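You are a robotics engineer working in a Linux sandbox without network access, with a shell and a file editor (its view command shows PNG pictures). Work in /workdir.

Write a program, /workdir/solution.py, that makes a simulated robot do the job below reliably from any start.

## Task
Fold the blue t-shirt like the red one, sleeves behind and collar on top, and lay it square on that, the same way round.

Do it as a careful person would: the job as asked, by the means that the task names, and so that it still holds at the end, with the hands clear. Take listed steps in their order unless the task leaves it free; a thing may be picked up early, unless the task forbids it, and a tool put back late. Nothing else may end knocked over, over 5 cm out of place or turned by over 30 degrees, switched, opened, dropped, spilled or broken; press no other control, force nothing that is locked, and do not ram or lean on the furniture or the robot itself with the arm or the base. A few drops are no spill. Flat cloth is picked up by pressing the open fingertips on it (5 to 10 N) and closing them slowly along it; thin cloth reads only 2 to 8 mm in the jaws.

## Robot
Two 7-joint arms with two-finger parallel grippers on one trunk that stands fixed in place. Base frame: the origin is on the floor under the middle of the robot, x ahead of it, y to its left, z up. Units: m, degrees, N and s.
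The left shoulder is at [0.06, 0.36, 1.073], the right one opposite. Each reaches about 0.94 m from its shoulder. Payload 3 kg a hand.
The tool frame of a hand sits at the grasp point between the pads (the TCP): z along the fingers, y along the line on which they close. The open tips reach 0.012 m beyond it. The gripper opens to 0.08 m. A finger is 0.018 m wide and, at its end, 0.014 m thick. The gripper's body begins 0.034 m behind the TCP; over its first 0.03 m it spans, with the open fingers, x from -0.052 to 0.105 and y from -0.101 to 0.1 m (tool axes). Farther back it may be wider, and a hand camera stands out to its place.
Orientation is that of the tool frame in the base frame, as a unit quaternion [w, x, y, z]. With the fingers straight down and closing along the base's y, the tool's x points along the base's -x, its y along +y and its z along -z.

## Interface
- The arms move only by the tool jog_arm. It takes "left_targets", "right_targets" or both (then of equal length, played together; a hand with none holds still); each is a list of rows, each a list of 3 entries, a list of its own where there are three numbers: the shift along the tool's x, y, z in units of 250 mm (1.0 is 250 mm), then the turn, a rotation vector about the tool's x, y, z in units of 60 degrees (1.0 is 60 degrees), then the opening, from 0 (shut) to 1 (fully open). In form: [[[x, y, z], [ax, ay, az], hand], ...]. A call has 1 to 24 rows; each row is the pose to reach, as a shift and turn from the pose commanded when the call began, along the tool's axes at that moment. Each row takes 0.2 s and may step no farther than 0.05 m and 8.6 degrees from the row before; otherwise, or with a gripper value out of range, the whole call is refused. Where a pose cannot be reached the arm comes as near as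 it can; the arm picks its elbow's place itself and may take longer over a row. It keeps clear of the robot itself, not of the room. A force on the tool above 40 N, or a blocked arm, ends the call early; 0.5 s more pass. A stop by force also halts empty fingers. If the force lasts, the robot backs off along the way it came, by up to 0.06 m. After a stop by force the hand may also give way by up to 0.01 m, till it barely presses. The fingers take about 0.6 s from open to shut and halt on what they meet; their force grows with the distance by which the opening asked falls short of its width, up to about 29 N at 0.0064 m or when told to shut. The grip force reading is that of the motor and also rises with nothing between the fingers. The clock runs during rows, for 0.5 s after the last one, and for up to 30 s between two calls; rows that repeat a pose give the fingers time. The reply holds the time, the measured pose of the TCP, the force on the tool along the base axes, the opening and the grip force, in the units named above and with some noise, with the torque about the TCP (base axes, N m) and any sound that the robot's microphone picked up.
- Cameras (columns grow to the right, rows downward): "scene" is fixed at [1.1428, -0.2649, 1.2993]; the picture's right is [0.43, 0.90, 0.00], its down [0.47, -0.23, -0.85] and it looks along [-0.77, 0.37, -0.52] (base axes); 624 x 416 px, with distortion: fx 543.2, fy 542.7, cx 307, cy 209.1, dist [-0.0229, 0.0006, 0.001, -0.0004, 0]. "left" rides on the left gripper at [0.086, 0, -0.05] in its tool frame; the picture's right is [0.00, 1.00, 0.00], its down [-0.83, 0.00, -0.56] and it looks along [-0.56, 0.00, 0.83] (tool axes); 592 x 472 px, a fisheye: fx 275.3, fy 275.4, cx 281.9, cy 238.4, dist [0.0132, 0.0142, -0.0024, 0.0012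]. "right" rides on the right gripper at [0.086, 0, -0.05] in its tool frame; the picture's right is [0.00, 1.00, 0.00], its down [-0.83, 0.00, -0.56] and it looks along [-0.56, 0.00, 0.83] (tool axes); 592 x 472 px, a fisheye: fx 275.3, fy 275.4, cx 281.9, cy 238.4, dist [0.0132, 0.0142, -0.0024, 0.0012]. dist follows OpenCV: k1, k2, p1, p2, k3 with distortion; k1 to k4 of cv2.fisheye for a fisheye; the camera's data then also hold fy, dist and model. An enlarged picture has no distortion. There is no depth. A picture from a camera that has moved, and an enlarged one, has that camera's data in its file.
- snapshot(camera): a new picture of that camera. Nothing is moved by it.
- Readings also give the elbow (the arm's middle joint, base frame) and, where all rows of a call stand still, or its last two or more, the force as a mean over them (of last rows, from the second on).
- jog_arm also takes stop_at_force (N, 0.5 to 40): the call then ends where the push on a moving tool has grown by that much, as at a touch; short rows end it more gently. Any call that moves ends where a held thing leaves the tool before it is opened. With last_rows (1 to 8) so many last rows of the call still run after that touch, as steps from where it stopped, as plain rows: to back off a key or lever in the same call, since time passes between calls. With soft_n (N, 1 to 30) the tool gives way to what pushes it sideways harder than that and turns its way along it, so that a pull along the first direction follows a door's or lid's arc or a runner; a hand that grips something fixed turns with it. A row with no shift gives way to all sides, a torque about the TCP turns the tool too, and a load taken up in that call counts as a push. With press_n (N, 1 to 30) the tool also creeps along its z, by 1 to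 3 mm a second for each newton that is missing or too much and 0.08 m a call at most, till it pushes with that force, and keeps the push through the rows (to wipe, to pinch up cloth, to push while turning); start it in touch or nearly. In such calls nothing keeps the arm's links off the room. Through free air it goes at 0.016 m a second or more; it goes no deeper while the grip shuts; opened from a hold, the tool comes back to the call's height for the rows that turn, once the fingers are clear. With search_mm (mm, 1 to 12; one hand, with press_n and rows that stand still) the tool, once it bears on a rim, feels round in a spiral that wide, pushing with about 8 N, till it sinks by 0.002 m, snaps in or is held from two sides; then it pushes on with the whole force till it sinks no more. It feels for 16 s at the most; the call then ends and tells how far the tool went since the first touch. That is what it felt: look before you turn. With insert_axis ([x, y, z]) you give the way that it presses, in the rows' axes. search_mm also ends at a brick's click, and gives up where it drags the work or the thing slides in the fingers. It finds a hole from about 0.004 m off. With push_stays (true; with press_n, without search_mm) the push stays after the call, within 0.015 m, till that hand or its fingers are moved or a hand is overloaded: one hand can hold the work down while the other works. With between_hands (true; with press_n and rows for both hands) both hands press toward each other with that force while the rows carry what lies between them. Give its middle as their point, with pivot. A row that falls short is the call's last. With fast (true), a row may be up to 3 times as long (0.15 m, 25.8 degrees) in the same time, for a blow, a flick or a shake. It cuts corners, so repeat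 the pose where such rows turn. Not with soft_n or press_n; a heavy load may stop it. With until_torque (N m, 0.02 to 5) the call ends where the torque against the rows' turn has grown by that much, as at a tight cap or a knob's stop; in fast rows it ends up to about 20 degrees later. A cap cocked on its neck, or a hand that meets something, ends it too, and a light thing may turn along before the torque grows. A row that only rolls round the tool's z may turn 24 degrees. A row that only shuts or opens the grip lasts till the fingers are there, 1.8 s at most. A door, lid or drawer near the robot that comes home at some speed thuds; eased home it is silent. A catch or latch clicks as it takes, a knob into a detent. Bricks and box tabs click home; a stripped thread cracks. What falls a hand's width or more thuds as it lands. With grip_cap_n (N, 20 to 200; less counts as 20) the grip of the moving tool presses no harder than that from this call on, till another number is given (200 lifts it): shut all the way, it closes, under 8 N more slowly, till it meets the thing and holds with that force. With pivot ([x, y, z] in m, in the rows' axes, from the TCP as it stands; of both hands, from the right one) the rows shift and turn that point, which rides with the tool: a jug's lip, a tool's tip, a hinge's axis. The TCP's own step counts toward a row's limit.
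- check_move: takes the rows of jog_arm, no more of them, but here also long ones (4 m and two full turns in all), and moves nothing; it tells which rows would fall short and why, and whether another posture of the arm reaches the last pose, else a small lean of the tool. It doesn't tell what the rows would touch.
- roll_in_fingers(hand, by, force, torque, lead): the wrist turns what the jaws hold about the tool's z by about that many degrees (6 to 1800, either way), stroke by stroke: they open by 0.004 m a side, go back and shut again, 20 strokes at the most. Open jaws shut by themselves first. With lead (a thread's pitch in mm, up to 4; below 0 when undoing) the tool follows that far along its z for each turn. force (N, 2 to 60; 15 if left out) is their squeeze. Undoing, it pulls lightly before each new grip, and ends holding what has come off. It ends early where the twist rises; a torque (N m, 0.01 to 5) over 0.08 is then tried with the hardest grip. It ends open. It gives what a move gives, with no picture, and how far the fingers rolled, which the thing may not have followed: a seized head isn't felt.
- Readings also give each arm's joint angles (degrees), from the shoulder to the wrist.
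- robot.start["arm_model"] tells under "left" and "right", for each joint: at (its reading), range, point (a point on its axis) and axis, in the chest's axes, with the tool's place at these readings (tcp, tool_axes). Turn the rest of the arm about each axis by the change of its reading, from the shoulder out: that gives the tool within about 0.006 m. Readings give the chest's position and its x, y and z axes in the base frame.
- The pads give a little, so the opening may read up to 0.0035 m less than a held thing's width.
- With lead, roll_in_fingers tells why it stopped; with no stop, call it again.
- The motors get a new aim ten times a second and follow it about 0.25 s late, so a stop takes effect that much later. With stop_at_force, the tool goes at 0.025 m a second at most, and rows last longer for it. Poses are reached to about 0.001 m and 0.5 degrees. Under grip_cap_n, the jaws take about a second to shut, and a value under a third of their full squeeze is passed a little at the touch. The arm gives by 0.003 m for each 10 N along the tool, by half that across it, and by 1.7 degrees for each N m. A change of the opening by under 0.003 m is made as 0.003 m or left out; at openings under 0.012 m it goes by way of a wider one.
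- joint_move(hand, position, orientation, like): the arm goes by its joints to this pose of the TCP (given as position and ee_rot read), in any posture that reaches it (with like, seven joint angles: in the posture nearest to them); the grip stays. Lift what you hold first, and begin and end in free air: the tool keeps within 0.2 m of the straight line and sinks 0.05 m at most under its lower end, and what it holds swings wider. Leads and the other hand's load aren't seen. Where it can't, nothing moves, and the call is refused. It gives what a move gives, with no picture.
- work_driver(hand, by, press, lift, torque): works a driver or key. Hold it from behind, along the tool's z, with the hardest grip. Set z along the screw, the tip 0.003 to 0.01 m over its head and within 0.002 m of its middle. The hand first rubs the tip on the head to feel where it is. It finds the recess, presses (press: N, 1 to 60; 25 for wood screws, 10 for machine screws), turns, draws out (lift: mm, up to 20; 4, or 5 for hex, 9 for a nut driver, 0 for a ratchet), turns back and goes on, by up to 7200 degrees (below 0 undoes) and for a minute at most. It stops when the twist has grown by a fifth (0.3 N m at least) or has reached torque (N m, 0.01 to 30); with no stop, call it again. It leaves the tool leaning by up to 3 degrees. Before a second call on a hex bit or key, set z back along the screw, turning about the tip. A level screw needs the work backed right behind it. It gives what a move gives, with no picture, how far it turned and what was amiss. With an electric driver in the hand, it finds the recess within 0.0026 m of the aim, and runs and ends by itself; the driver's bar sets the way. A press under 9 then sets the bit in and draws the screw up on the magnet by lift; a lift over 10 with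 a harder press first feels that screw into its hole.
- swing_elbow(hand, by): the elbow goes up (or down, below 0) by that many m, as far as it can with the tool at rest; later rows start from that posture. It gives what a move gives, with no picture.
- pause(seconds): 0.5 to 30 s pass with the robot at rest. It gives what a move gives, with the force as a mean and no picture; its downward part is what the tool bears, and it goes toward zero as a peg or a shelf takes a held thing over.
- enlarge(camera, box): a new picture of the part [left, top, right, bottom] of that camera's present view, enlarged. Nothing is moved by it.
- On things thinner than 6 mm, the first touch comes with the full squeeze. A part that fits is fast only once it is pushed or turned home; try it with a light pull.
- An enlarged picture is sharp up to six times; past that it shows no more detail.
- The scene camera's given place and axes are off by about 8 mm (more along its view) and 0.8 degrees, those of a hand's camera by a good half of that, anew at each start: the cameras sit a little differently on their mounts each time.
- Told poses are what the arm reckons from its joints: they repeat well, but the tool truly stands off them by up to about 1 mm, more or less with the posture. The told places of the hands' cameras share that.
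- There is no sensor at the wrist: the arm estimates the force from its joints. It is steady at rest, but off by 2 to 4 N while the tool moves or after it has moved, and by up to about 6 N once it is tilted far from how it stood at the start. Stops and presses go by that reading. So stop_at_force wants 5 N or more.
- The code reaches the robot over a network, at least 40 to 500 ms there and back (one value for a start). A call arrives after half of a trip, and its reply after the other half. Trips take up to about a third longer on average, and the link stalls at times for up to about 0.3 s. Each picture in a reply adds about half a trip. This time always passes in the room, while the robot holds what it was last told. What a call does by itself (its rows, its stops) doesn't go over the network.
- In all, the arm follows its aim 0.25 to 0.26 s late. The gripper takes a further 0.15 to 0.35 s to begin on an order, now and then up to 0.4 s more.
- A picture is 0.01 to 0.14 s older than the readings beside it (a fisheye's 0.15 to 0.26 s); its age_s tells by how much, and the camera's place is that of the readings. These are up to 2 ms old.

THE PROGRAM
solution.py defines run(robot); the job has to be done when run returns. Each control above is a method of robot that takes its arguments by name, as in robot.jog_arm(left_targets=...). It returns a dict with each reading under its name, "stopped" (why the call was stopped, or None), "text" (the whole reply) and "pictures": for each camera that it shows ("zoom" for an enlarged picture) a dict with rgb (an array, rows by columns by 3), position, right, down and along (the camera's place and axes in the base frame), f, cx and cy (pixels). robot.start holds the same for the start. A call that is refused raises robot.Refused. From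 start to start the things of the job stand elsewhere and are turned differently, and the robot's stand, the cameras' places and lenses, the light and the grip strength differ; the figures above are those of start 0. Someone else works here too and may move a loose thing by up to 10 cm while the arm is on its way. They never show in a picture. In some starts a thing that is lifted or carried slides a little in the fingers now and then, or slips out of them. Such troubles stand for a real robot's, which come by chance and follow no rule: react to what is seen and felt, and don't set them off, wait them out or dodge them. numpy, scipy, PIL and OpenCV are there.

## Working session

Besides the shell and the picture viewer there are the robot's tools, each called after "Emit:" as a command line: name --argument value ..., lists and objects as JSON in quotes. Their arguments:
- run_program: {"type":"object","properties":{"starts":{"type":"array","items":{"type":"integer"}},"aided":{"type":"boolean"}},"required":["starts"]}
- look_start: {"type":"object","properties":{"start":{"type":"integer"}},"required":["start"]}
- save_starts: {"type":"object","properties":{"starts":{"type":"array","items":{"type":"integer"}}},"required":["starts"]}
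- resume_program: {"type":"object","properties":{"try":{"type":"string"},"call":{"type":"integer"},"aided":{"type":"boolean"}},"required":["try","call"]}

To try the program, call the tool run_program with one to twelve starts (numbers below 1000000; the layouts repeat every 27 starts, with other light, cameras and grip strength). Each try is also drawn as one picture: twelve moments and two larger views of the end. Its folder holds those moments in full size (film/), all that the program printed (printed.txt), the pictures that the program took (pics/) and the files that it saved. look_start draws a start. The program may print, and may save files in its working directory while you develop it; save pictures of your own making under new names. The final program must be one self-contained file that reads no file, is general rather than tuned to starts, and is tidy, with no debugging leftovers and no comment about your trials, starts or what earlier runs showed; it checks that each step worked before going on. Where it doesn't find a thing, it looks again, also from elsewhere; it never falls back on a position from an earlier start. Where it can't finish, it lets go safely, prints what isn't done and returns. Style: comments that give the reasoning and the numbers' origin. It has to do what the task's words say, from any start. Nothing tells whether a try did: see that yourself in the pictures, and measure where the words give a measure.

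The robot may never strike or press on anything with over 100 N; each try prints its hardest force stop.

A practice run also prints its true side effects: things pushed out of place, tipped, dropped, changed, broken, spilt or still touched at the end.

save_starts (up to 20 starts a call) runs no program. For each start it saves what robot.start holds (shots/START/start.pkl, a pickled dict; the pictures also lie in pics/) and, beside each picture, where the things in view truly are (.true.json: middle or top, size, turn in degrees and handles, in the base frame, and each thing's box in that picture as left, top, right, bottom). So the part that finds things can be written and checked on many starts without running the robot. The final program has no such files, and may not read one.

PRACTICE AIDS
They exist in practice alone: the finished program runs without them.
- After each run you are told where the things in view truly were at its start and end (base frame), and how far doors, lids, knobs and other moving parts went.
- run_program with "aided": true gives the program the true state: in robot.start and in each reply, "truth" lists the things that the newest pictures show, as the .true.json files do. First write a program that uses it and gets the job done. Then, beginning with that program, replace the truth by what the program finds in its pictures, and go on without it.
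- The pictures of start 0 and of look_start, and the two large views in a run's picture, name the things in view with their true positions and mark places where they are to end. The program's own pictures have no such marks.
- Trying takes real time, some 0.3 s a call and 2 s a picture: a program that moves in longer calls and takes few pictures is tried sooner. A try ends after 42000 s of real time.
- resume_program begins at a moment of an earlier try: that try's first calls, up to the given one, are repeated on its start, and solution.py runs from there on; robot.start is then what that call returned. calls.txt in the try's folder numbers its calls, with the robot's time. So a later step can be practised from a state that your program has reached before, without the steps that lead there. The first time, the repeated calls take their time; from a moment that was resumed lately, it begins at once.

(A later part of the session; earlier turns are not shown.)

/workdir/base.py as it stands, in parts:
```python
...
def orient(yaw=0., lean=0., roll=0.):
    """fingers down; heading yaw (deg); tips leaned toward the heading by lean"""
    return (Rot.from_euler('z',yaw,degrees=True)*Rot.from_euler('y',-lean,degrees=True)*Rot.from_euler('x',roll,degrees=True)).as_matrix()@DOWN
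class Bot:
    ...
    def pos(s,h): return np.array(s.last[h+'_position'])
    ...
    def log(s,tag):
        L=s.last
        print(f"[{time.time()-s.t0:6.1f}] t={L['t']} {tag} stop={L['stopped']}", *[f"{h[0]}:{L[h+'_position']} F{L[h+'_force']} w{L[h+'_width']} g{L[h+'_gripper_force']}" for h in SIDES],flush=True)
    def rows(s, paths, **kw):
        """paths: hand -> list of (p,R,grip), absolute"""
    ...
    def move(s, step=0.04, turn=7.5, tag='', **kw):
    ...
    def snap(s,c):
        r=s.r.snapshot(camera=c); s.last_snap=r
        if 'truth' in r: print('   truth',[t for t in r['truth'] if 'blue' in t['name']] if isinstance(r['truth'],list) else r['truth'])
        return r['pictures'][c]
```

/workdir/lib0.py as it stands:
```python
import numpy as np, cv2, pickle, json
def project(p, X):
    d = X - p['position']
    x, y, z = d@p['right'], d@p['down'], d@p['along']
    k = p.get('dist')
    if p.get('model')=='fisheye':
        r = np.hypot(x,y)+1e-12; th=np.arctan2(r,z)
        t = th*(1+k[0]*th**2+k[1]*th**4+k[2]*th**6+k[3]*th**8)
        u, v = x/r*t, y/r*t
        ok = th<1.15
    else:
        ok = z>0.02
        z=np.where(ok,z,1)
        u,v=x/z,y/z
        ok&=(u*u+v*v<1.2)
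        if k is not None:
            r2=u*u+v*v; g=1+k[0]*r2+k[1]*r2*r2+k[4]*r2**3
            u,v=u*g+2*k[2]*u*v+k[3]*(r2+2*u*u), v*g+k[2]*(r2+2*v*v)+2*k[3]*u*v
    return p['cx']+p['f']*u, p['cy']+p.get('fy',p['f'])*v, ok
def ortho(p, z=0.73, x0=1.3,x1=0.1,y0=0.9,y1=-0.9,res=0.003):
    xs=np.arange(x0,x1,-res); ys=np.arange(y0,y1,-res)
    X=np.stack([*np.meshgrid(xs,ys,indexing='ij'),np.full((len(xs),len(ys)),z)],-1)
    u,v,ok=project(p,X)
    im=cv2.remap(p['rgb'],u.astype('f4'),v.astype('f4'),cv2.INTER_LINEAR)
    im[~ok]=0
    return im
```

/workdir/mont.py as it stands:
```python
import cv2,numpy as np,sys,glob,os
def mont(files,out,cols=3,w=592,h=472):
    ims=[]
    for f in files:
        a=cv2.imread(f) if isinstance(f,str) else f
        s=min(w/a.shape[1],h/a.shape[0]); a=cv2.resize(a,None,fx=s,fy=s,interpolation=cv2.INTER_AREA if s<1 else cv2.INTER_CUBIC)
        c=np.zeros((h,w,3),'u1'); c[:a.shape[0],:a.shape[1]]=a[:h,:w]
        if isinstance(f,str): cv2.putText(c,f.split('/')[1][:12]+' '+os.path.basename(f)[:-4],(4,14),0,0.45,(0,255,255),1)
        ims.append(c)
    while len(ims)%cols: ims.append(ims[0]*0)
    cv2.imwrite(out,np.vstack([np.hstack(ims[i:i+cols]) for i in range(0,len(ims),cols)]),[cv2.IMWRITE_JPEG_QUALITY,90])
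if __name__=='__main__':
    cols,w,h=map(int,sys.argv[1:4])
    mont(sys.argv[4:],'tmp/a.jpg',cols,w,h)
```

View /workdir/tmp/a.jpg

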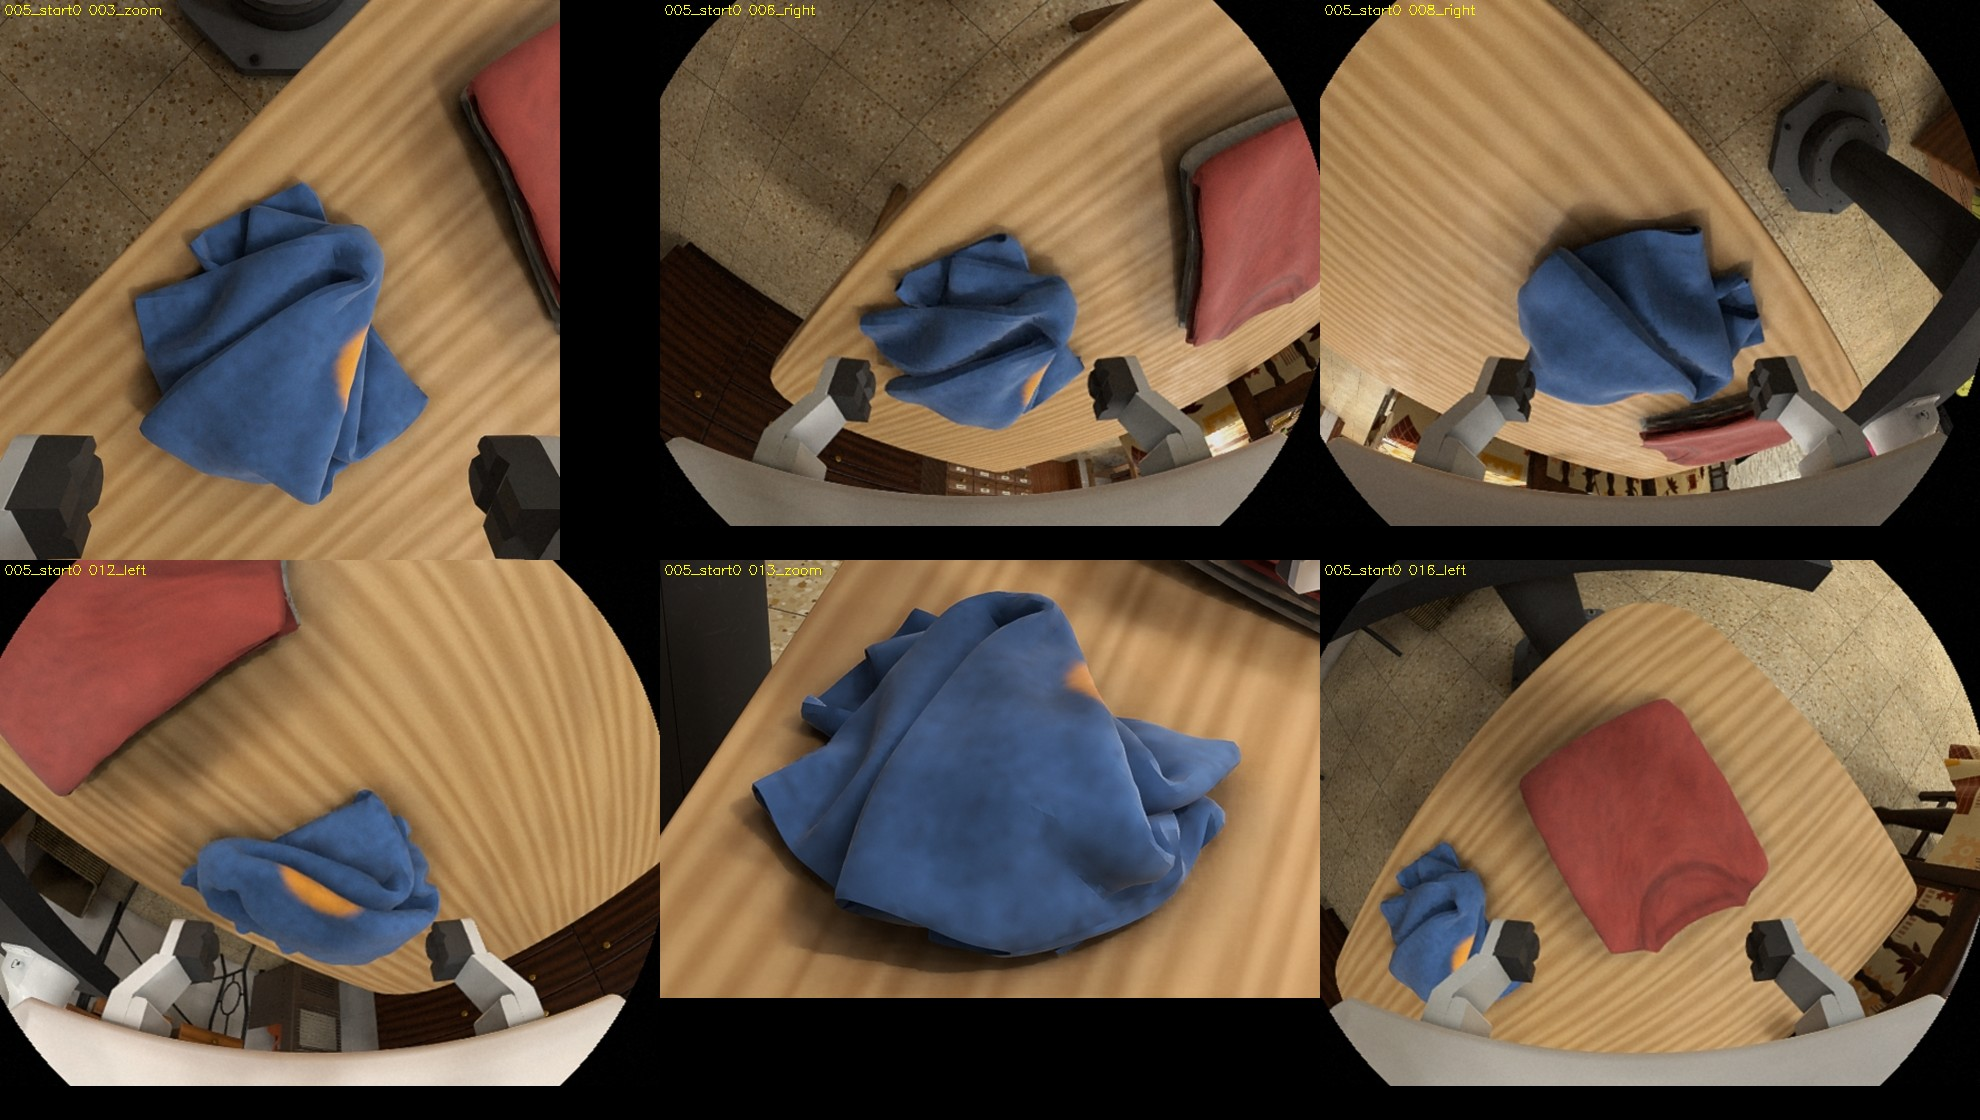

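```bash
cd /workdir; cat > solution.py <<'E'
import sys, os
sys.path.insert(0,'/workdir')
from base import *
def ray(u,v,z):
    c=np.array([0.581,-0.0198,1.0864]); d=np.array([0.0742,0.0012,-0.9972])+np.array([0,1,0.001])*(u-287.7)/512.5+np.array([.9972,0,.0742])*(v-291.7)/512.5
    return c+d*(z-c[2])/d[2]
def run(robot):
    b=Bot(robot)
    k=int(os.getcwd().split('start')[-1])//27
    print(time.time())
    tip=[ray(319,193,.735),ray(143,315,.755),ray(452,423,.745),ray(202,257,.74)][k]
    c=np.array([0.655,-0.018]); d=tip[:2]-c; d/=np.linalg.norm(d)
    a=np.degrees(np.arctan2(d[1],d[0]))
    yaw=(a+90-20)%180-90+20   # jaws close across the tip
    p=tip[:2]-0.012*d
    print(tip,yaw)
    R=orient(yaw,0)
    b.move(left=([0.40,0.40,1.15],orient(-55,70)),right=([*p,0.85],R,0.6))
    b.snap('right')
    b.move(right=([*p,0.752],),step=0.03)
    b.snap('right')
    P=np.array([*p,0.745])
    b.rows({'right':[(P,R,0.6)]*3},press_n=6); b.log('press')
    P=b.pos('right')
    b.rows({'right':[(P,R,g) for g in (0.3,0,0)]},press_n=6); b.log('pinch')
    b.snap('right')
    b.move(right=([*p,1.0],),step=0.045)
    b.snap('scene');b.snap('left')
    b.move(right=([0.62,-0.05,1.38],),step=0.045)
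    b.snap('scene');b.snap('left');b.snap('right')
    print(time.time())
E
```

```text
(no output)
```

Emit:
run_program --starts '[0,27,54,81]' --aided true

```text
start 0: the program ran to its end; ended at 16 s after 14 calls; force stops 0; side effects: child tee is still touched; picture: runs/006_start0/film.png
truly, at the start (base frame, m): blue t-shirt middle [0.666, -0.018, 0.752], its own corners (two of the hem, then the upper outer ends) [[0.659, -0.073, 0.733], [0.663, -0.012, 0.732], [0.736, -0.023, 0.731], [0.545, 0.006, 0.732]], the middle of its top edge [0.661, 0.039, 0.732], 22% lying open; folded red t-shirt middle [0.528, 0.227, 0.761], turned -61.0 degrees; folded white t-shirt middle [0.534, 0.229, 0.74], turned -62.0 degrees
truly, at the end (base frame, m): blue t-shirt middle [0.645, -0.056, 1.065], its own corners (two of the hem, then the upper outer ends) [[0.672, -0.058, 0.994], [0.602, -0.064, 0.84], [0.696, -0.04, 0.875], [0.602, -0.042, 1.324]], the middle of its top edge [0.597, 0.012, 1.1], 14% lying open; folded red t-shirt middle [0.528, 0.227, 0.761], turned -61.0 degrees
 r:[0.553, 0.0002, 0.7453] F[-1.0, -1.0, 5.7] w0.0036 g29.2
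   truth [{'name': 'blue t-shirt', 'centre': [0.665, -0.017, 0.752], 'corners': [[0.62, -0.122, 0.744], [0.747, -0.066, 0.747], [0.697, 0.089, 0.74], [0.538, 0.002, 0.736]], 'top_z': 0.795, 'own_corners': [[0.658, -0.073, 0.732], [0.663, -0.012, 0.732], [0.736, -0.023, 0.731], [0.544, 0.002, 0.735]], 'lies_open': 0.21, 'neck': [0.661, 0.04, 0.732]}]
[ 131.7] t=11.9 move  stop=None l:[0.4012, 0.3999, 1.1498] F[-0.6, 0.4, -3.2] w0.0799 g0.1 r:[0.5506, -0.0008, 0.9958] F[-1.2, -0.3, -1.3] w0.0036 g29.2
   truth [{'name': 'blue t-shirt', 'centre': [0.644, -0.028, 0.796], 'corners': [[0.599, -0.105, 0.74], [0.721, -0.115, 0.742], [0.722, 0.068, 0.731], [0.536, 0.002, 0.986]], 'top_z': 0.996, 'own_corners': [[0.654, -0.074, 0.731], [0.662, -0.011, 0.732], [0.736, -0.023, 0.731], [0.542, 0.001, 0.985]], 'lies_open': 0.21, 'neck': [0.59, 0.02, 0.756]}]
   truth [{'name': 'blue t-shirt', 'centre': [0.644, -0.028, 0.796], 'corners': [[0.599, -0.105, 0.74], [0.721, -0.115, 0.743], [0.722, 0.068, 0.731], [0.536, 0.002, 0.986]], 'top_z': 0.996, 'own_corners': [[0.654, -0.074, 0.731], [0.662, -0.011, 0.732], [0.736, -0.023, 0.731], [0.542, 0.001, 0.985]], 'lies_open': 0.21, 'neck': [0.59, 0.019, 0.756]}]
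[ 186.8] t=15.1 move  stop=None l:[0.4014, 0.4001, 1.1497] F[-0.5, 0.7, -3.1] w0.0799 g0.1 r:[0.6102, -0.0456, 1.3345] F[-0.1, -0.2, -0.7] w0.0036 g28.6
   truth [{'name': 'blue t-shirt', 'centre': [0.631, -0.047, 1.065], 'corners': [[0.531, -0.017, 0.93], [0.644, -0.148, 0.91], [0.727, -0.064, 0.905], [0.592, 0.028, 1.157]], 'top_z': 1.334, 'own_corners': [[0.649, -0.04, 0.992], [0.587, -0.053, 0.842], [0.663, -0.017, 0.873], [0.602, -0.043, 1.324]], 'lies_open': 0.14, 'neck': [0.577, 0.014, 1.106]}]
   truth [{'name': 'blue t-shirt', 'centre': [0.637, -0.053, 1.065], 'corners': [[0.649, -0.153, 0.911], [0.741, -0.078, 0.909], [0.597, 0.025, 1.153], [0.538, -0.035, 0.912]], 'top_z': 1.334, 'own_corners': [[0.662, -0.052, 0.993], [0.582, -0.066, 0.841], [0.681, -0.03, 0.874], [0.602, -0.043, 1.324]], 'lies_open': 0.15, 'neck': [0.585, 0.009, 1.102]}]
   truth [{'name': 'blue t-shirt', 'centre': [0.645, -0.056, 1.065], 'corners': [[0.655, -0.158, 0.912], [0.755, -0.09, 0.913], [0.605, 0.025, 1.152], [0.549, -0.035, 0.91]], 'top_z': 1.334, 'own_corners': [[0.673, -0.059, 0.995], [0.593, -0.069, 0.84], [0.697, -0.04, 0.876], [0.602, -0.042, 1.324]], 'lies_open': 0.15, 'neck': [0.596, 0.01, 1.1]}]
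1798842667.64727

start 27: the program ran to its end; ended at 15 s after 14 calls; force stops 0; side effects: child tee is still touched; picture: runs/006_start27/film.png
truly, at the start (base frame, m): blue t-shirt middle [0.666, -0.018, 0.752], its own corners (two of the hem, then the upper outer ends) [[0.659, -0.073, 0.733], [0.663, -0.012, 0.732], [0.736, -0.023, 0.731], [0.545, 0.006, 0.732]], the middle of its top edge [0.661, 0.039, 0.732], 22% lying open; folded red t-shirt middle [0.528, 0.227, 0.761], turned -61.0 degrees; folded white t-shirt middle [0.534, 0.229, 0.74], turned -62.0 degrees
truly, at the end (base frame, m): blue t-shirt middle [0.625, -0.032, 1.104], its own corners (two of the hem, then the upper outer ends) [[0.626, -0.064, 1.235], [0.628, -0.079, 1.155], [0.702, 0.028, 0.935], [0.636, -0.098, 0.974]], the middle of its top edge [0.599, -0.033, 0.934], 11% lying open; folded red t-shirt middle [0.528, 0.227, 0.761], turned -61.0 degrees
.0 r:[0.6258, -0.1028, 0.7467] F[-0.3, -0.8, 7.0] w0.0036 g37.0
   truth [{'name': 'blue t-shirt', 'centre': [0.664, -0.019, 0.751], 'corners': [[0.621, -0.121, 0.749], [0.751, -0.049, 0.74], [0.697, 0.088, 0.741], [0.538, -0.003, 0.735]], 'top_z': 0.796, 'own_corners': [[0.656, -0.074, 0.731], [0.663, -0.011, 0.732], [0.736, -0.024, 0.731], [0.545, 0.006, 0.731]], 'lies_open': 0.21, 'neck': [0.661, 0.039, 0.732]}]
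[ 127.4] t=11.7 move  stop=None l:[0.3997, 0.4, 1.1498] F[3.3, 1.5, 0.1] w0.0799 g0.1 r:[0.6248, -0.101, 0.9963] F[-0.2, -1.6, 0.6] w0.0036 g37.1
   truth [{'name': 'blue t-shirt', 'centre': [0.662, -0.04, 0.811], 'corners': [[0.637, -0.158, 0.829], [0.759, -0.029, 0.747], [0.696, 0.087, 0.741], [0.534, -0.007, 0.732]], 'top_z': 1.003, 'own_corners': [[0.616, -0.101, 0.906], [0.605, -0.128, 0.83], [0.735, -0.024, 0.731], [0.543, 0.002, 0.731]], 'lies_open': 0.21, 'neck': [0.661, 0.037, 0.733]}]
   truth [{'name': 'blue t-shirt', 'centre': [0.662, -0.041, 0.811], 'corners': [[0.636, -0.161, 0.83], [0.759, -0.029, 0.747], [0.696, 0.087, 0.741], [0.534, -0.007, 0.732]], 'top_z': 1.003, 'own_corners': [[0.616, -0.102, 0.907], [0.605, -0.13, 0.831], [0.735, -0.024, 0.731], [0.543, 0.002, 0.731]], 'lies_open': 0.21, 'neck': [0.661, 0.037, 0.733]}]
[ 168.8] t=14.4 move  stop=None l:[0.3997, 0.4003, 1.1497] F[2.5, 1.5, -0.1] w0.0799 g0.1 r:[0.6196, -0.0581, 1.3298] F[0.4, -0.7, 0.2] w0.0036 g37.3
   truth [{'name': 'blue t-shirt', 'centre': [0.619, -0.042, 1.104], 'corners': [[0.532, -0.036, 0.962], [0.635, -0.126, 0.991], [0.714, 0.003, 1.025], [0.571, 0.007, 0.945]], 'top_z': 1.336, 'own_corners': [[0.625, -0.068, 1.236], [0.627, -0.086, 1.157], [0.693, 0.002, 0.93], [0.627, -0.119, 0.978]], 'lies_open': 0.11, 'neck': [0.587, -0.051, 0.936]}]
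   truth [{'name': 'blue t-shirt', 'centre': [0.622, -0.038, 1.104], 'corners': [[0.538, -0.031, 0.96], [0.665, -0.109, 1.16], [0.717, 0.014, 1.027], [0.576, 0.014, 0.946]], 'top_z': 1.336, 'own_corners': [[0.626, -0.066, 1.235], [0.629, -0.083, 1.156], [0.697, 0.015, 0.932], [0.636, -0.108, 0.976]], 'lies_open': 0.12, 'neck': [0.594, -0.044, 0.935]}]
   truth [{'name': 'blue t-shirt', 'centre': [0.624, -0.034, 1.104], 'corners': [[0.541, -0.022, 0.96], [0.665, -0.106, 1.159], [0.719, 0.022, 1.03], [0.581, 0.022, 0.946]], 'top_z': 1.335, 'own_corners': [[0.626, -0.065, 1.235], [0.629, -0.08, 1.155], [0.7, 0.024, 0.934], [0.638, -0.1, 0.974]], 'lies_open': 0.12, 'neck': [0.597, -0.037, 0.934]}]
1798842647.8133261

start 54: the program ran to its end; ended at 17 s after 14 calls; force stops 0; side effects: child tee is still touched; picture: runs/006_start54/film.png
truly, at the start (base frame, m): blue t-shirt middle [0.666, -0.018, 0.752], its own corners (two of the hem, then the upper outer ends) [[0.659, -0.073, 0.733], [0.663, -0.012, 0.732], [0.736, -0.023, 0.731], [0.545, 0.006, 0.732]], the middle of its top edge [0.661, 0.039, 0.732], 22% lying open; folded red t-shirt middle [0.528, 0.227, 0.761], turned -61.0 degrees; folded white t-shirt middle [0.534, 0.229, 0.74], turned -62.0 degrees
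truly, at the end (base frame, m): blue t-shirt middle [0.633, -0.044, 1.075], its own corners (two of the hem, then the upper outer ends) [[0.62, -0.04, 0.891], [0.701, -0.063, 0.845], [0.576, -0.037, 1.001], [0.553, 0.011, 1.143]], the middle of its top edge [0.617, -0.023, 1.255], 11% lying open; folded red t-shirt middle [0.528, 0.227, 0.761], turned -61.0 degrees
0.1 r:[0.6923, 0.0823, 0.745] F[0.4, -0.1, 5.9] w0.0038 g36.2
   truth [{'name': 'blue t-shirt', 'centre': [0.665, -0.014, 0.751], 'corners': [[0.625, -0.12, 0.734], [0.747, -0.064, 0.749], [0.695, 0.091, 0.735], [0.537, -0.005, 0.735]], 'top_z': 0.795, 'own_corners': [[0.66, -0.071, 0.732], [0.662, -0.009, 0.732], [0.736, -0.015, 0.731], [0.544, 0.005, 0.731]], 'lies_open': 0.21, 'neck': [0.66, 0.042, 0.732]}]
[ 149.1] t=12.8 move  stop=None l:[0.3999, 0.3998, 1.1498] F[-0.3, -0.1, 3.3] w0.0802 g0.0 r:[0.6923, 0.0802, 0.9976] F[0.2, -2.0, 2.4] w0.0038 g36.0
   truth [{'name': 'blue t-shirt', 'centre': [0.683, 0.009, 0.821], 'corners': [[0.622, -0.111, 0.735], [0.733, -0.089, 0.741], [0.685, 0.103, 0.918], [0.623, 0.086, 0.846]], 'top_z': 1.005, 'own_corners': [[0.661, -0.069, 0.732], [0.661, -0.007, 0.732], [0.725, 0.031, 0.732], [0.623, 0.086, 0.846]], 'lies_open': 0.17, 'neck': [0.683, 0.075, 0.967]}]
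   truth [{'name': 'blue t-shirt', 'centre': [0.683, 0.01, 0.821], 'corners': [[0.622, -0.111, 0.735], [0.733, -0.089, 0.741], [0.685, 0.103, 0.918], [0.624, 0.097, 0.848]], 'top_z': 1.005, 'own_corners': [[0.661, -0.069, 0.732], [0.661, -0.007, 0.732], [0.725, 0.031, 0.732], [0.624, 0.097, 0.848]], 'lies_open': 0.17, 'neck': [0.683, 0.075, 0.967]}]
[ 200.4] t=16.1 move  stop=None l:[0.3998, 0.4001, 1.1498] F[-0.5, 0.5, 3.2] w0.0802 g0.1 r:[0.6376, -0.0168, 1.2847] F[-0.8, -0.5, -0.3] w0.0038 g36.4
   truth [{'name': 'blue t-shirt', 'centre': [0.634, -0.039, 1.075], 'corners': [[0.566, -0.109, 0.904], [0.741, -0.025, 0.926], [0.742, 0.005, 0.959], [0.551, 0.008, 1.143]], 'top_z': 1.292, 'own_corners': [[0.62, -0.031, 0.891], [0.703, -0.034, 0.845], [0.578, -0.037, 1.001], [0.551, 0.008, 1.143]], 'lies_open': 0.11, 'neck': [0.617, -0.023, 1.255]}]
   truth [{'name': 'blue t-shirt', 'centre': [0.628, -0.044, 1.075], 'corners': [[0.566, -0.125, 0.907], [0.727, -0.04, 0.922], [0.721, 0.001, 0.97], [0.55, 0.009, 1.144]], 'top_z': 1.292, 'own_corners': [[0.607, -0.039, 0.891], [0.685, -0.05, 0.843], [0.57, -0.039, 1.003], [0.55, 0.009, 1.144]], 'lies_open': 0.11, 'neck': [0.617, -0.023, 1.255]}]
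   truth [{'name': 'blue t-shirt', 'centre': [0.629, -0.049, 1.075], 'corners': [[0.56, -0.129, 0.909], [0.729, -0.056, 0.922], [0.722, -0.012, 0.984], [0.551, 0.009, 1.144]], 'top_z': 1.291, 'own_corners': [[0.61, -0.049, 0.891], [0.688, -0.074, 0.844], [0.57, -0.042, 1.003], [0.551, 0.009, 1.144]], 'lies_open': 0.12, 'neck': [0.617, -0.023, 1.255]}]
1798842689.8999362

start 81: the program ran to its end; ended at 16 s after 14 calls; force stops 0; side effects: child tee is still touched; picture: runs/006_start81/film.png
truly, at the start (base frame, m): blue t-shirt middle [0.666, -0.018, 0.752], its own corners (two of the hem, then the upper outer ends) [[0.659, -0.073, 0.733], [0.663, -0.012, 0.732], [0.736, -0.023, 0.731], [0.545, 0.006, 0.732]], the middle of its top edge [0.661, 0.039, 0.732], 22% lying open; folded red t-shirt middle [0.528, 0.227, 0.761], turned -61.0 degrees; folded white t-shirt middle [0.534, 0.229, 0.74], turned -62.0 degrees
truly, at the end (base frame, m): blue t-shirt middle [0.638, -0.026, 1.199], its own corners (two of the hem, then the upper outer ends) [[0.635, -0.065, 1.252], [0.697, -0.138, 1.173], [0.687, 0.022, 0.972], [0.592, -0.078, 1.261]], the middle of its top edge [0.661, -0.082, 1.104], 12% lying open; folded red t-shirt middle [0.528, 0.227, 0.761], turned -61.0 degrees
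.1 r:[0.5933, -0.0691, 0.7468] F[0.6, -2.4, 5.9] w0.0031 g39.6
   truth [{'name': 'blue t-shirt', 'centre': [0.665, -0.02, 0.752], 'corners': [[0.606, -0.104, 0.734], [0.753, -0.047, 0.741], [0.695, 0.088, 0.741], [0.544, -0.027, 0.734]], 'top_z': 0.794, 'own_corners': [[0.658, -0.073, 0.731], [0.663, -0.012, 0.732], [0.736, -0.023, 0.731], [0.548, -0.016, 0.732]], 'lies_open': 0.21, 'neck': [0.66, 0.039, 0.732]}]
[ 160.3] t=11.8 move  stop=None l:[0.4003, 0.3998, 1.1497] F[1.1, 0.0, -2.0] w0.0801 g0.0 r:[0.591, -0.0698, 0.9979] F[1.0, -2.6, 0.6] w0.0031 g39.5
   truth [{'name': 'blue t-shirt', 'centre': [0.63, -0.04, 0.874], 'corners': [[0.648, -0.152, 0.842], [0.739, -0.038, 0.735], [0.679, 0.047, 0.74], [0.544, -0.006, 0.934]], 'top_z': 1.011, 'own_corners': [[0.609, -0.081, 0.917], [0.658, -0.148, 0.837], [0.721, -0.027, 0.731], [0.566, -0.093, 0.925]], 'lies_open': 0.16, 'neck': [0.607, -0.076, 0.767]}]
   truth [{'name': 'blue t-shirt', 'centre': [0.63, -0.04, 0.874], 'corners': [[0.645, -0.153, 0.841], [0.739, -0.038, 0.735], [0.679, 0.047, 0.74], [0.541, -0.017, 0.938]], 'top_z': 1.011, 'own_corners': [[0.609, -0.081, 0.917], [0.655, -0.149, 0.837], [0.721, -0.027, 0.731], [0.567, -0.093, 0.925]], 'lies_open': 0.16, 'neck': [0.608, -0.076, 0.767]}]
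[ 222.2] t=15.1 move  stop=None l:[0.4002, 0.4, 1.1497] F[2.0, 0.3, -0.7] w0.0801 g0.1 r:[0.6148, -0.0519, 1.3339] F[0.7, -2.9, 0.1] w0.0031 g39.3
   truth [{'name': 'blue t-shirt', 'centre': [0.637, -0.027, 1.199], 'corners': [[0.592, -0.078, 1.261], [0.7, -0.137, 1.174], [0.715, 0.018, 1.058], [0.559, 0.013, 1.263]], 'top_z': 1.347, 'own_corners': [[0.635, -0.065, 1.252], [0.7, -0.137, 1.174], [0.684, 0.02, 0.972], [0.592, -0.078, 1.261]], 'lies_open': 0.12, 'neck': [0.66, -0.083, 1.105]}]
   truth [{'name': 'blue t-shirt', 'centre': [0.641, -0.027, 1.199], 'corners': [[0.593, -0.078, 1.26], [0.699, -0.139, 1.175], [0.724, 0.019, 1.06], [0.561, 0.012, 1.261]], 'top_z': 1.346, 'own_corners': [[0.636, -0.065, 1.252], [0.699, -0.139, 1.175], [0.695, 0.018, 0.973], [0.593, -0.078, 1.26]], 'lies_open': 0.12, 'neck': [0.667, -0.081, 1.105]}]
   truth [{'name': 'blue t-shirt', 'centre': [0.639, -0.026, 1.199], 'corners': [[0.592, -0.078, 1.261], [0.697, -0.138, 1.173], [0.721, 0.018, 1.059], [0.56, 0.013, 1.262]], 'top_z': 1.346, 'own_corners': [[0.635, -0.065, 1.252], [0.697, -0.138, 1.173], [0.69, 0.023, 0.973], [0.592, -0.078, 1.261]], 'lies_open': 0.12, 'neck': [0.662, -0.081, 1.104]}]
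1798842709.4505086
```

```bash
cd /workdir; for s in 0 27 54 81; do head -1 runs/006_start$s/printed.txt; done; grep -v truth runs/006_start0/printed.txt | cut -c1-30,85-; python3 mont.py 4 490 390 $(for s in 0 27 54 81; do ls runs/006_start$s/pics/*.png | tail -7 | sed -n '2p;5p;6p;7p'; done)
```

```text
1798842473.5416946
1798842472.945339
1798842472.886888
1798842472.711009
1798842473.5416946
[0.5400568  0.00183552 0.735  
[   2.2] t=3.9 move  stop=None g0.1 r:[0.5523, -0.0011, 0.85] F[-1.9, 0.9, -0.2] w0.048 g0.1
[  13.4] t=5.5 move  stop=None g0.1 r:[0.5522, -0.0001, 0.7521] F[-0.1, 1.0, 0.3] w0.048 g0.1
[  35.2] t=7.0 press stop=None g0.0 r:[0.5526, 0.0001, 0.7451] F[-1.6, -0.5, 8.3] w0.048 g0.1
[  76.1] t=9.1 pinch stop=None.2 r:[0.553, 0.0002, 0.7453] F[-1.0, -1.0, 5.7] w0.0036 g29.2
[ 131.7] t=11.9 move  stop=Non9 g0.1 r:[0.5506, -0.0008, 0.9958] F[-1.2, -0.3, -1.3] w0.0036 g29.2
[ 186.8] t=15.1 move  stop=Non9 g0.1 r:[0.6102, -0.0456, 1.3345] F[-0.1, -0.2, -0.7] w0.0036 g28.6
1798842667.64727
```

View /workdir/tmp/a.jpg

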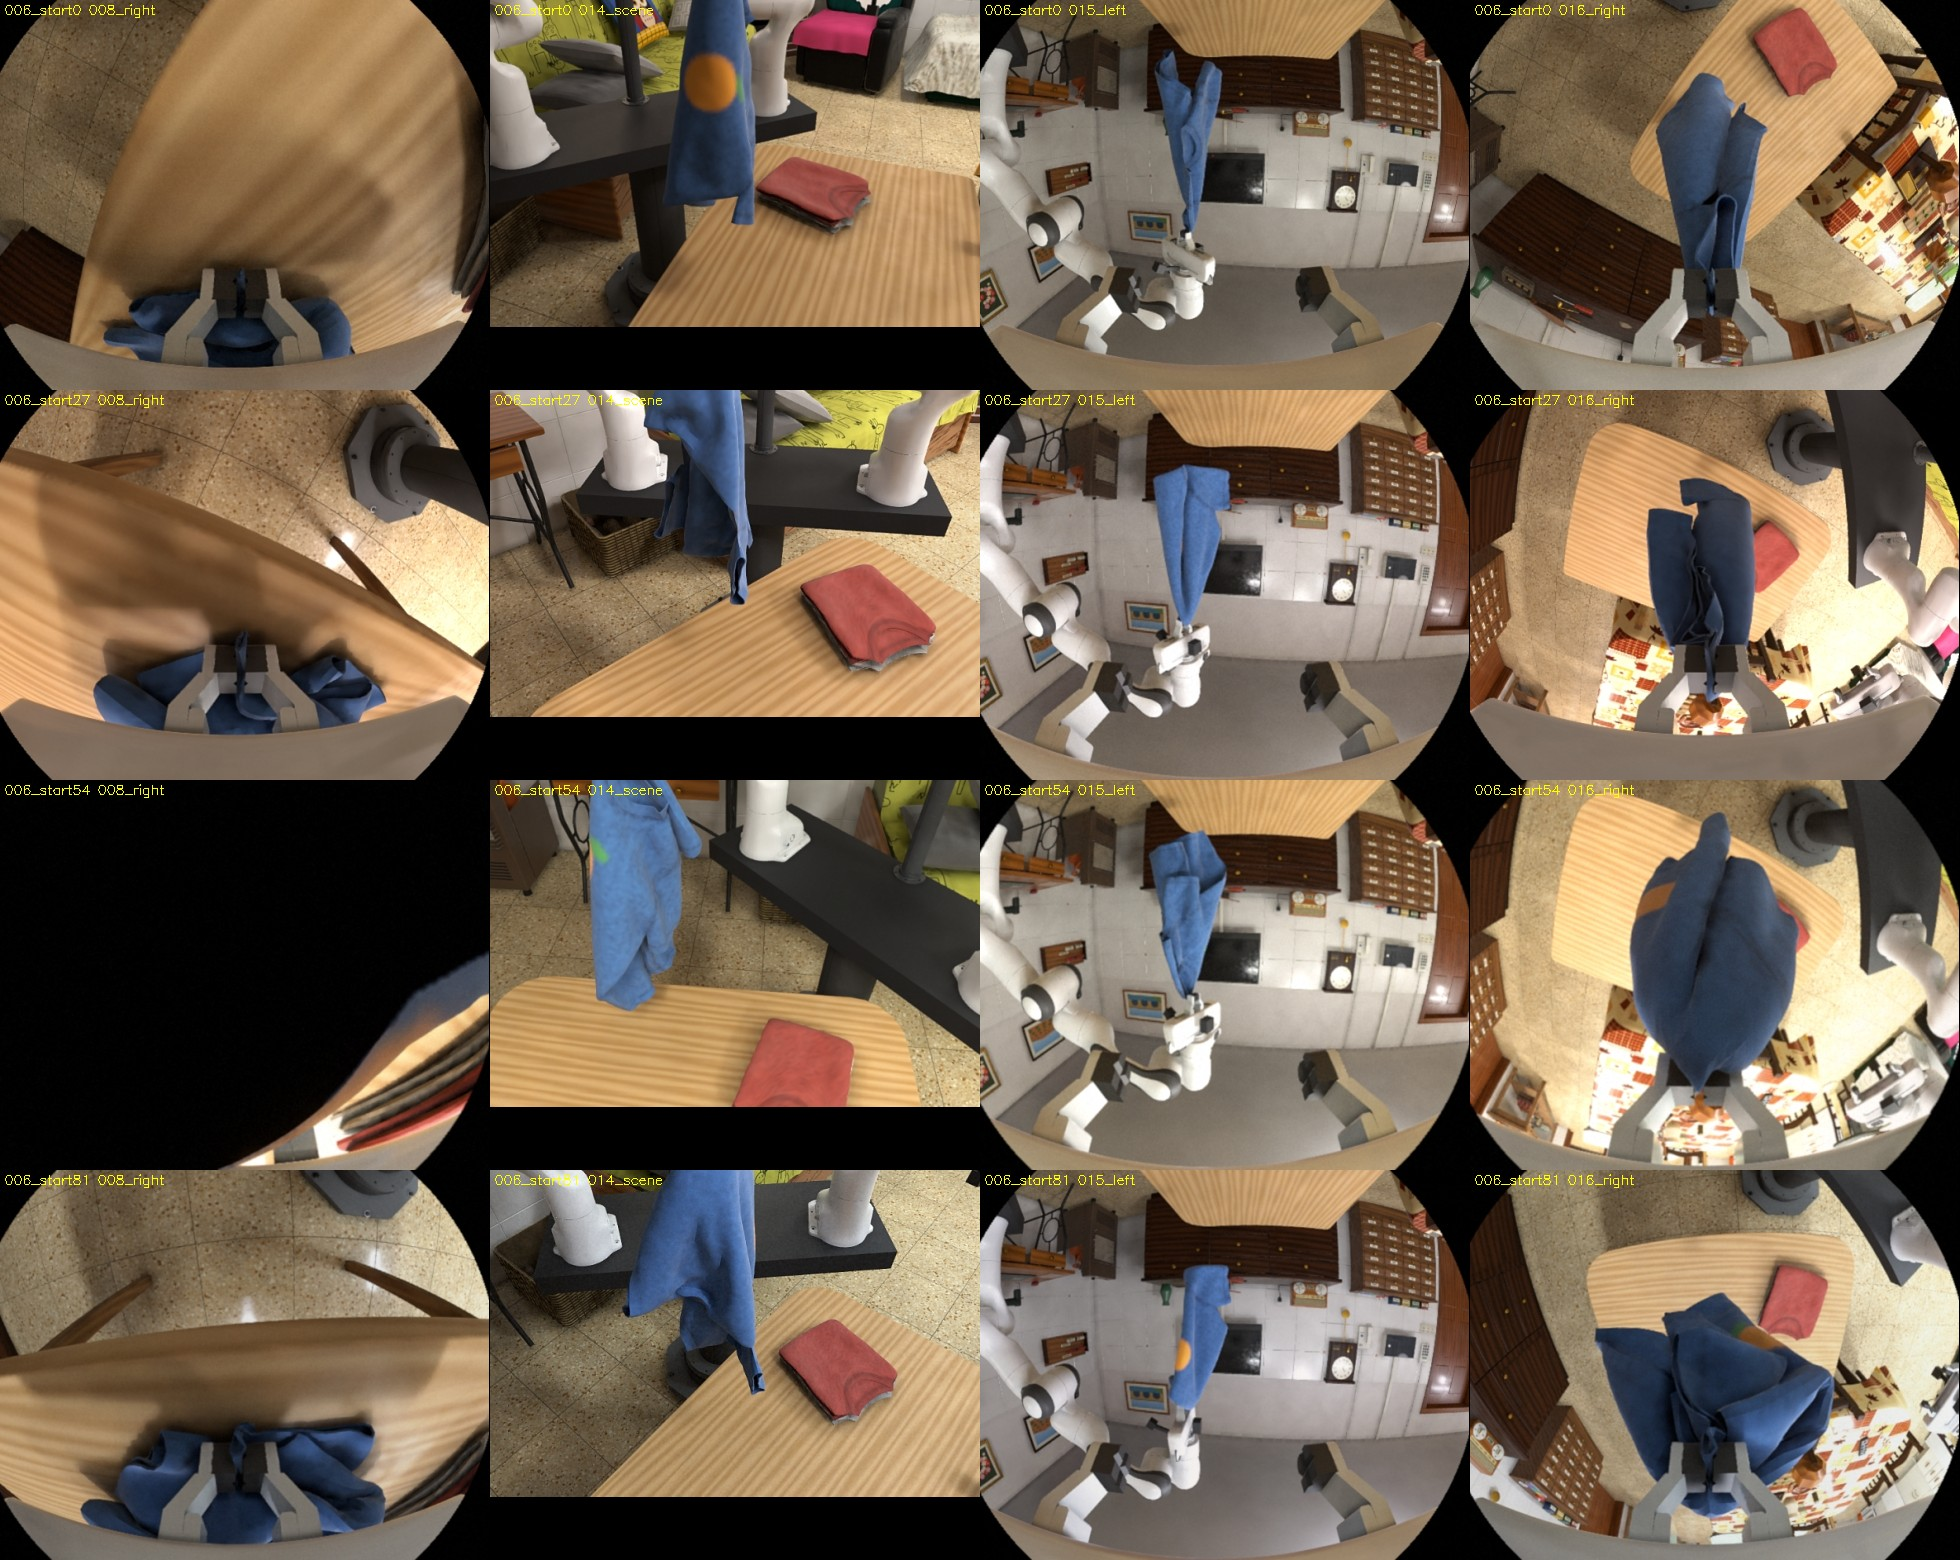

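```bash
cd /workdir; cat >> lib0.py <<'E'
def load(fn):
    fn=fn.replace('.png','')
    p=json.load(open(fn+'.json'))
    for k in ('position','right','down','along','dist'):
        if k in p: p[k]=np.array(p[k])
    p['rgb']=cv2.imread(fn+'.png')[...,::-1].copy()
    return p
E
python3 -c "
from lib0 import *
ims=[]
for f in ['runs/004_start0/pics/002_right','runs/006_start81/pics/016_right','runs/005_start0/pics/016_left']:
    a=ortho(load(f),0.728,1.25,0.15,0.7,-0.45,0.002)[...,::-1].copy()
    for x in np.arange(0.2,1.25,0.1): cv2.putText(a,'%.1f'%x,(0,int((1.25-x)/.002)),0,0.4,(0,255,255)); cv2.line(a,(0,int((1.25-x)/.002)),(600,int((1.25-x)/.002)),(90,90,90))
    for y in np.arange(-0.4,0.7,0.1): cv2.putText(a,'%.1f'%y,(int((.7-y)/.002),12),0,0.4,(0,255,255)); cv2.line(a,(int((.7-y)/.002),0),(int((.7-y)/.002),600),(90,90,90))
    for y in (0.36,-0.36): cv2.circle(a,(int((0.7-y)/.002),int((1.25-.06)/.002)),int(.84/.002),(0,255,0),1)
    ims.append(a)
cv2.imwrite('tmp/a.jpg',np.hstack(ims))
"
```

```text
(no output)
```

View /workdir/tmp/a.jpg

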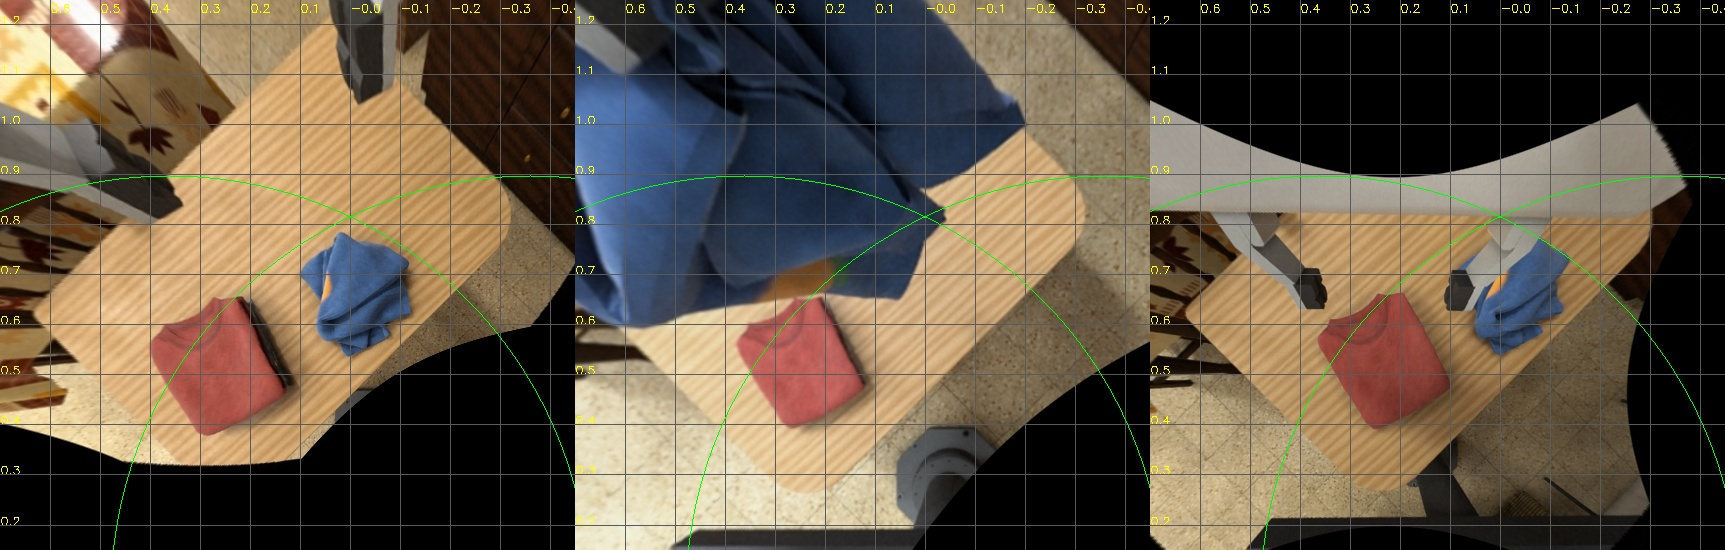

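```bash
cd /workdir; cat > kin.py <<'E'
import numpy as np
from base import orient, Rot
def rodr(a,t):
    K=np.array([[0,-a[2],a[1]],[a[2],0,-a[0]],[-a[1],a[0],0]]); return np.eye(3)+np.sin(t)*K+(1-np.cos(t))*K@K
class Arm:
    def __init__(s,m,chest=(0,0,1.073)):
        s.at=np.radians(m['at']); s.lim=np.radians(m['range']); s.pt=np.array(m['point'])+chest
        s.ax=np.array(m['axis']); s.ax/=np.linalg.norm(s.ax,axis=1)[:,None]; s.tcp=np.array(m['tcp'])+chest; s.R=np.array(m['tool_axes']).T
    def fk(s,q):
        R=np.eye(3); t=np.zeros(3); P=[];A=[]
        for i in range(7):
            P.append(R@s.pt[i]+t); A.append(R@s.ax[i])
            Ri=rodr(s.ax[i],q[i]-s.at[i]); t=t+R@(s.pt[i]-Ri@s.pt[i]); R=R@Ri
        p=R@s.tcp+t; P=np.array(P);A=np.array(A)
        return p,R@s.R,np.vstack([np.cross(A,p-P).T,A.T*0.3]),P
    def ik(s,q,p,R,n=30):
        q=q.copy(); mid=s.lim.mean(1); half=(s.lim[:,1]-s.lim[:,0])/2
        for _ in range(n):
            pp,RR,J,_=s.fk(q); e=np.r_[p-pp,0.3*Rot.from_matrix(R@RR.T).as_rotvec()]
            Ji=J.T@np.linalg.inv(J@J.T+1e-3*np.eye(6))
            g=-0.1*((q-mid)/half)**3
            q=np.clip(q+Ji@e+(np.eye(7)-np.linalg.pinv(J)@J)@g,s.lim[:,0],s.lim[:,1])
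        pp,RR,J,P=s.fk(q)
        return q,np.linalg.norm(p-pp),np.degrees(Rot.from_matrix(R@RR.T).magnitude()),P
    def go(s,q,p,R):
        p0,R0,_,_=s.fk(q); rv=Rot.from_matrix(R0.T@R).as_rotvec()
        for k in np.linspace(0.1,1,10): q,e,a,P=s.ik(q,p0+(np.array(p)-p0)*k,R0@Rot.from_rotvec(rv*k).as_matrix(),6)
        return s.ik(q,np.array(p),R)
if __name__=='__main__':
    import pickle
    d=pickle.load(open('shots/0/start.pkl','rb'))
    A={h:Arm(d['arm_model'][h]) for h in ('left','right')}
    for h,p,o in [('left',[0.4,0.4,1.15],(-55,70)),('right',[.45,-.1,1.45],(90,0)),('right',[.45,-.1,1.45],(0,0)),('right',[.45,-.1,1.45],(170,0)),('right',[.45,-.1,1.45],(-90,0)),('left',[.45,-.1,.97],(-50,90)),('left',[.45,-.1,.97],(-90,90)),('left',[.45,-.1,.97],(-20,90)),('left',[.45,-.1,.97],(-50,75)),('left',[.45,-.1,1.17],(-50,90)),('left',[.45,.15,.97],(-90,90)),('left',[.35,.1,.97],(-70,80)),('left',[.55,0,.97],(-60,80)),('left',[.45,.1,1.45],(-170,0)),('left',[.45,.1,1.45],(100,0))]:
        q,e,a,P=A[h].go(A[h].at,p,orient(*o)); print(h,p,o,np.degrees(q).round(),round(e,3),round(a,1),'elbow',P[3].round(2),'wrist',P[4].round(2))
    import json
    print(np.degrees(A['right'].go(A['right'].at,[0.6592, -0.0204, 1.0008],orient(30,0))[0]).round(), 'real [19.1, 29.0, 12.8, 89.0, -6.9, 63.0, 3.5]')
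E
python3 kin.py
```

```text
left [0.4, 0.4, 1.15] (-55, 70) [   4.  -55.  -35.  163.   49.   57. -103.] 0.0 0.0 elbow [-0.16  0.42  1.31] wrist [0.22 0.5  1.24]
right [0.45, -0.1, 1.45] (90, 0) [ 21.   3.  13.  55.  -1. 122. -56.] 0.0 0.0 elbow [ 0.14 -0.31  1.38] wrist [ 0.38 -0.15  1.66]
right [0.45, -0.1, 1.45] (0, 0) [ 18.   3.  16.  55.  -1. 122.  34.] 0.0 0.0 elbow [ 0.14 -0.31  1.38] wrist [ 0.38 -0.15  1.66]
right [0.45, -0.1, 1.45] (170, 0) [  23.    3.   12.   55.   -1.  122. -136.] 0.0 0.0 elbow [ 0.14 -0.31  1.38] wrist [ 0.38 -0.15  1.66]
right [0.45, -0.1, 1.45] (-90, 0) [ 19.   3.  16.  56.  -1. 122. 119.] 0.0 5.2 elbow [ 0.14 -0.31  1.38] wrist [ 0.38 -0.15  1.66]
left [0.45, -0.1, 0.97] (-50, 90) [ 47.  29.   2. 154.  -1. -33.  -1.] 0.227 59.9 elbow [0.21 0.19 1.31] wrist [0.25 0.14 0.92]
left [0.45, -0.1, 0.97] (-90, 90) [  24.   19.   12.  132.  120.   71. -157.] 0.0 0.0 elbow [0.22 0.27 1.35] wrist [0.42 0.11 1.05]
left [0.45, -0.1, 0.97] (-20, 90) [ -18.   59.   74.  141. -164.   95.  119.] 0.011 5.3 elbow [0.35 0.37 1.22] wrist [0.28 0.04 1.02]
left [0.45, -0.1, 0.97] (-50, 75) [ 32.  27.  19. 147.   1. -33.  -9.] 0.131 34.4 elbow [0.23 0.22 1.32] wrist [0.27 0.09 0.95]
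left [0.45, -0.1, 1.17] (-50, 90) [ 70.   6. -21. 146.  -1. -33.   3.] 0.107 28.1 elbow [0.13 0.27 1.38] wrist [0.3  0.08 1.08]
left [0.45, 0.15, 0.97] (-90, 90) [  16.    9.  -16.  148.   92.   92. -157.] 0.0 0.0 elbow [0.19 0.35 1.37] wrist [0.42 0.36 1.05]
left [0.35, 0.1, 0.97] (-70, 80) [  37.  -19.  -13.  173.  128.   60. -162.] 0.0 0.0 elbow [0.05 0.39 1.4 ] wrist [0.26 0.27 1.09]
left [0.55, 0, 0.97] (-60, 80) [  25.   12.    5.  135.  141.   52. -161.] 0.0 0.0 elbow [0.19 0.29 1.36] wrist [0.43 0.15 1.09]
left [0.45, 0.1, 1.45] (-170, 0) [  22.    3.   13.   55.   -1.  122. -136.] 0.0 0.0 elbow [0.14 0.31 1.38] wrist [0.38 0.15 1.66]
left [0.45, 0.1, 1.45] (100, 0) [ 22.   3.  12.  56.  -1. 122. 119.] 0.001 15.0 elbow [0.14 0.31 1.38] wrist [0.38 0.15 1.66]
[21. 29. 11. 89. -6. 63.  3.] real [19.1, 29.0, 12.8, 89.0, -6.9, 63.0, 3.5]
```

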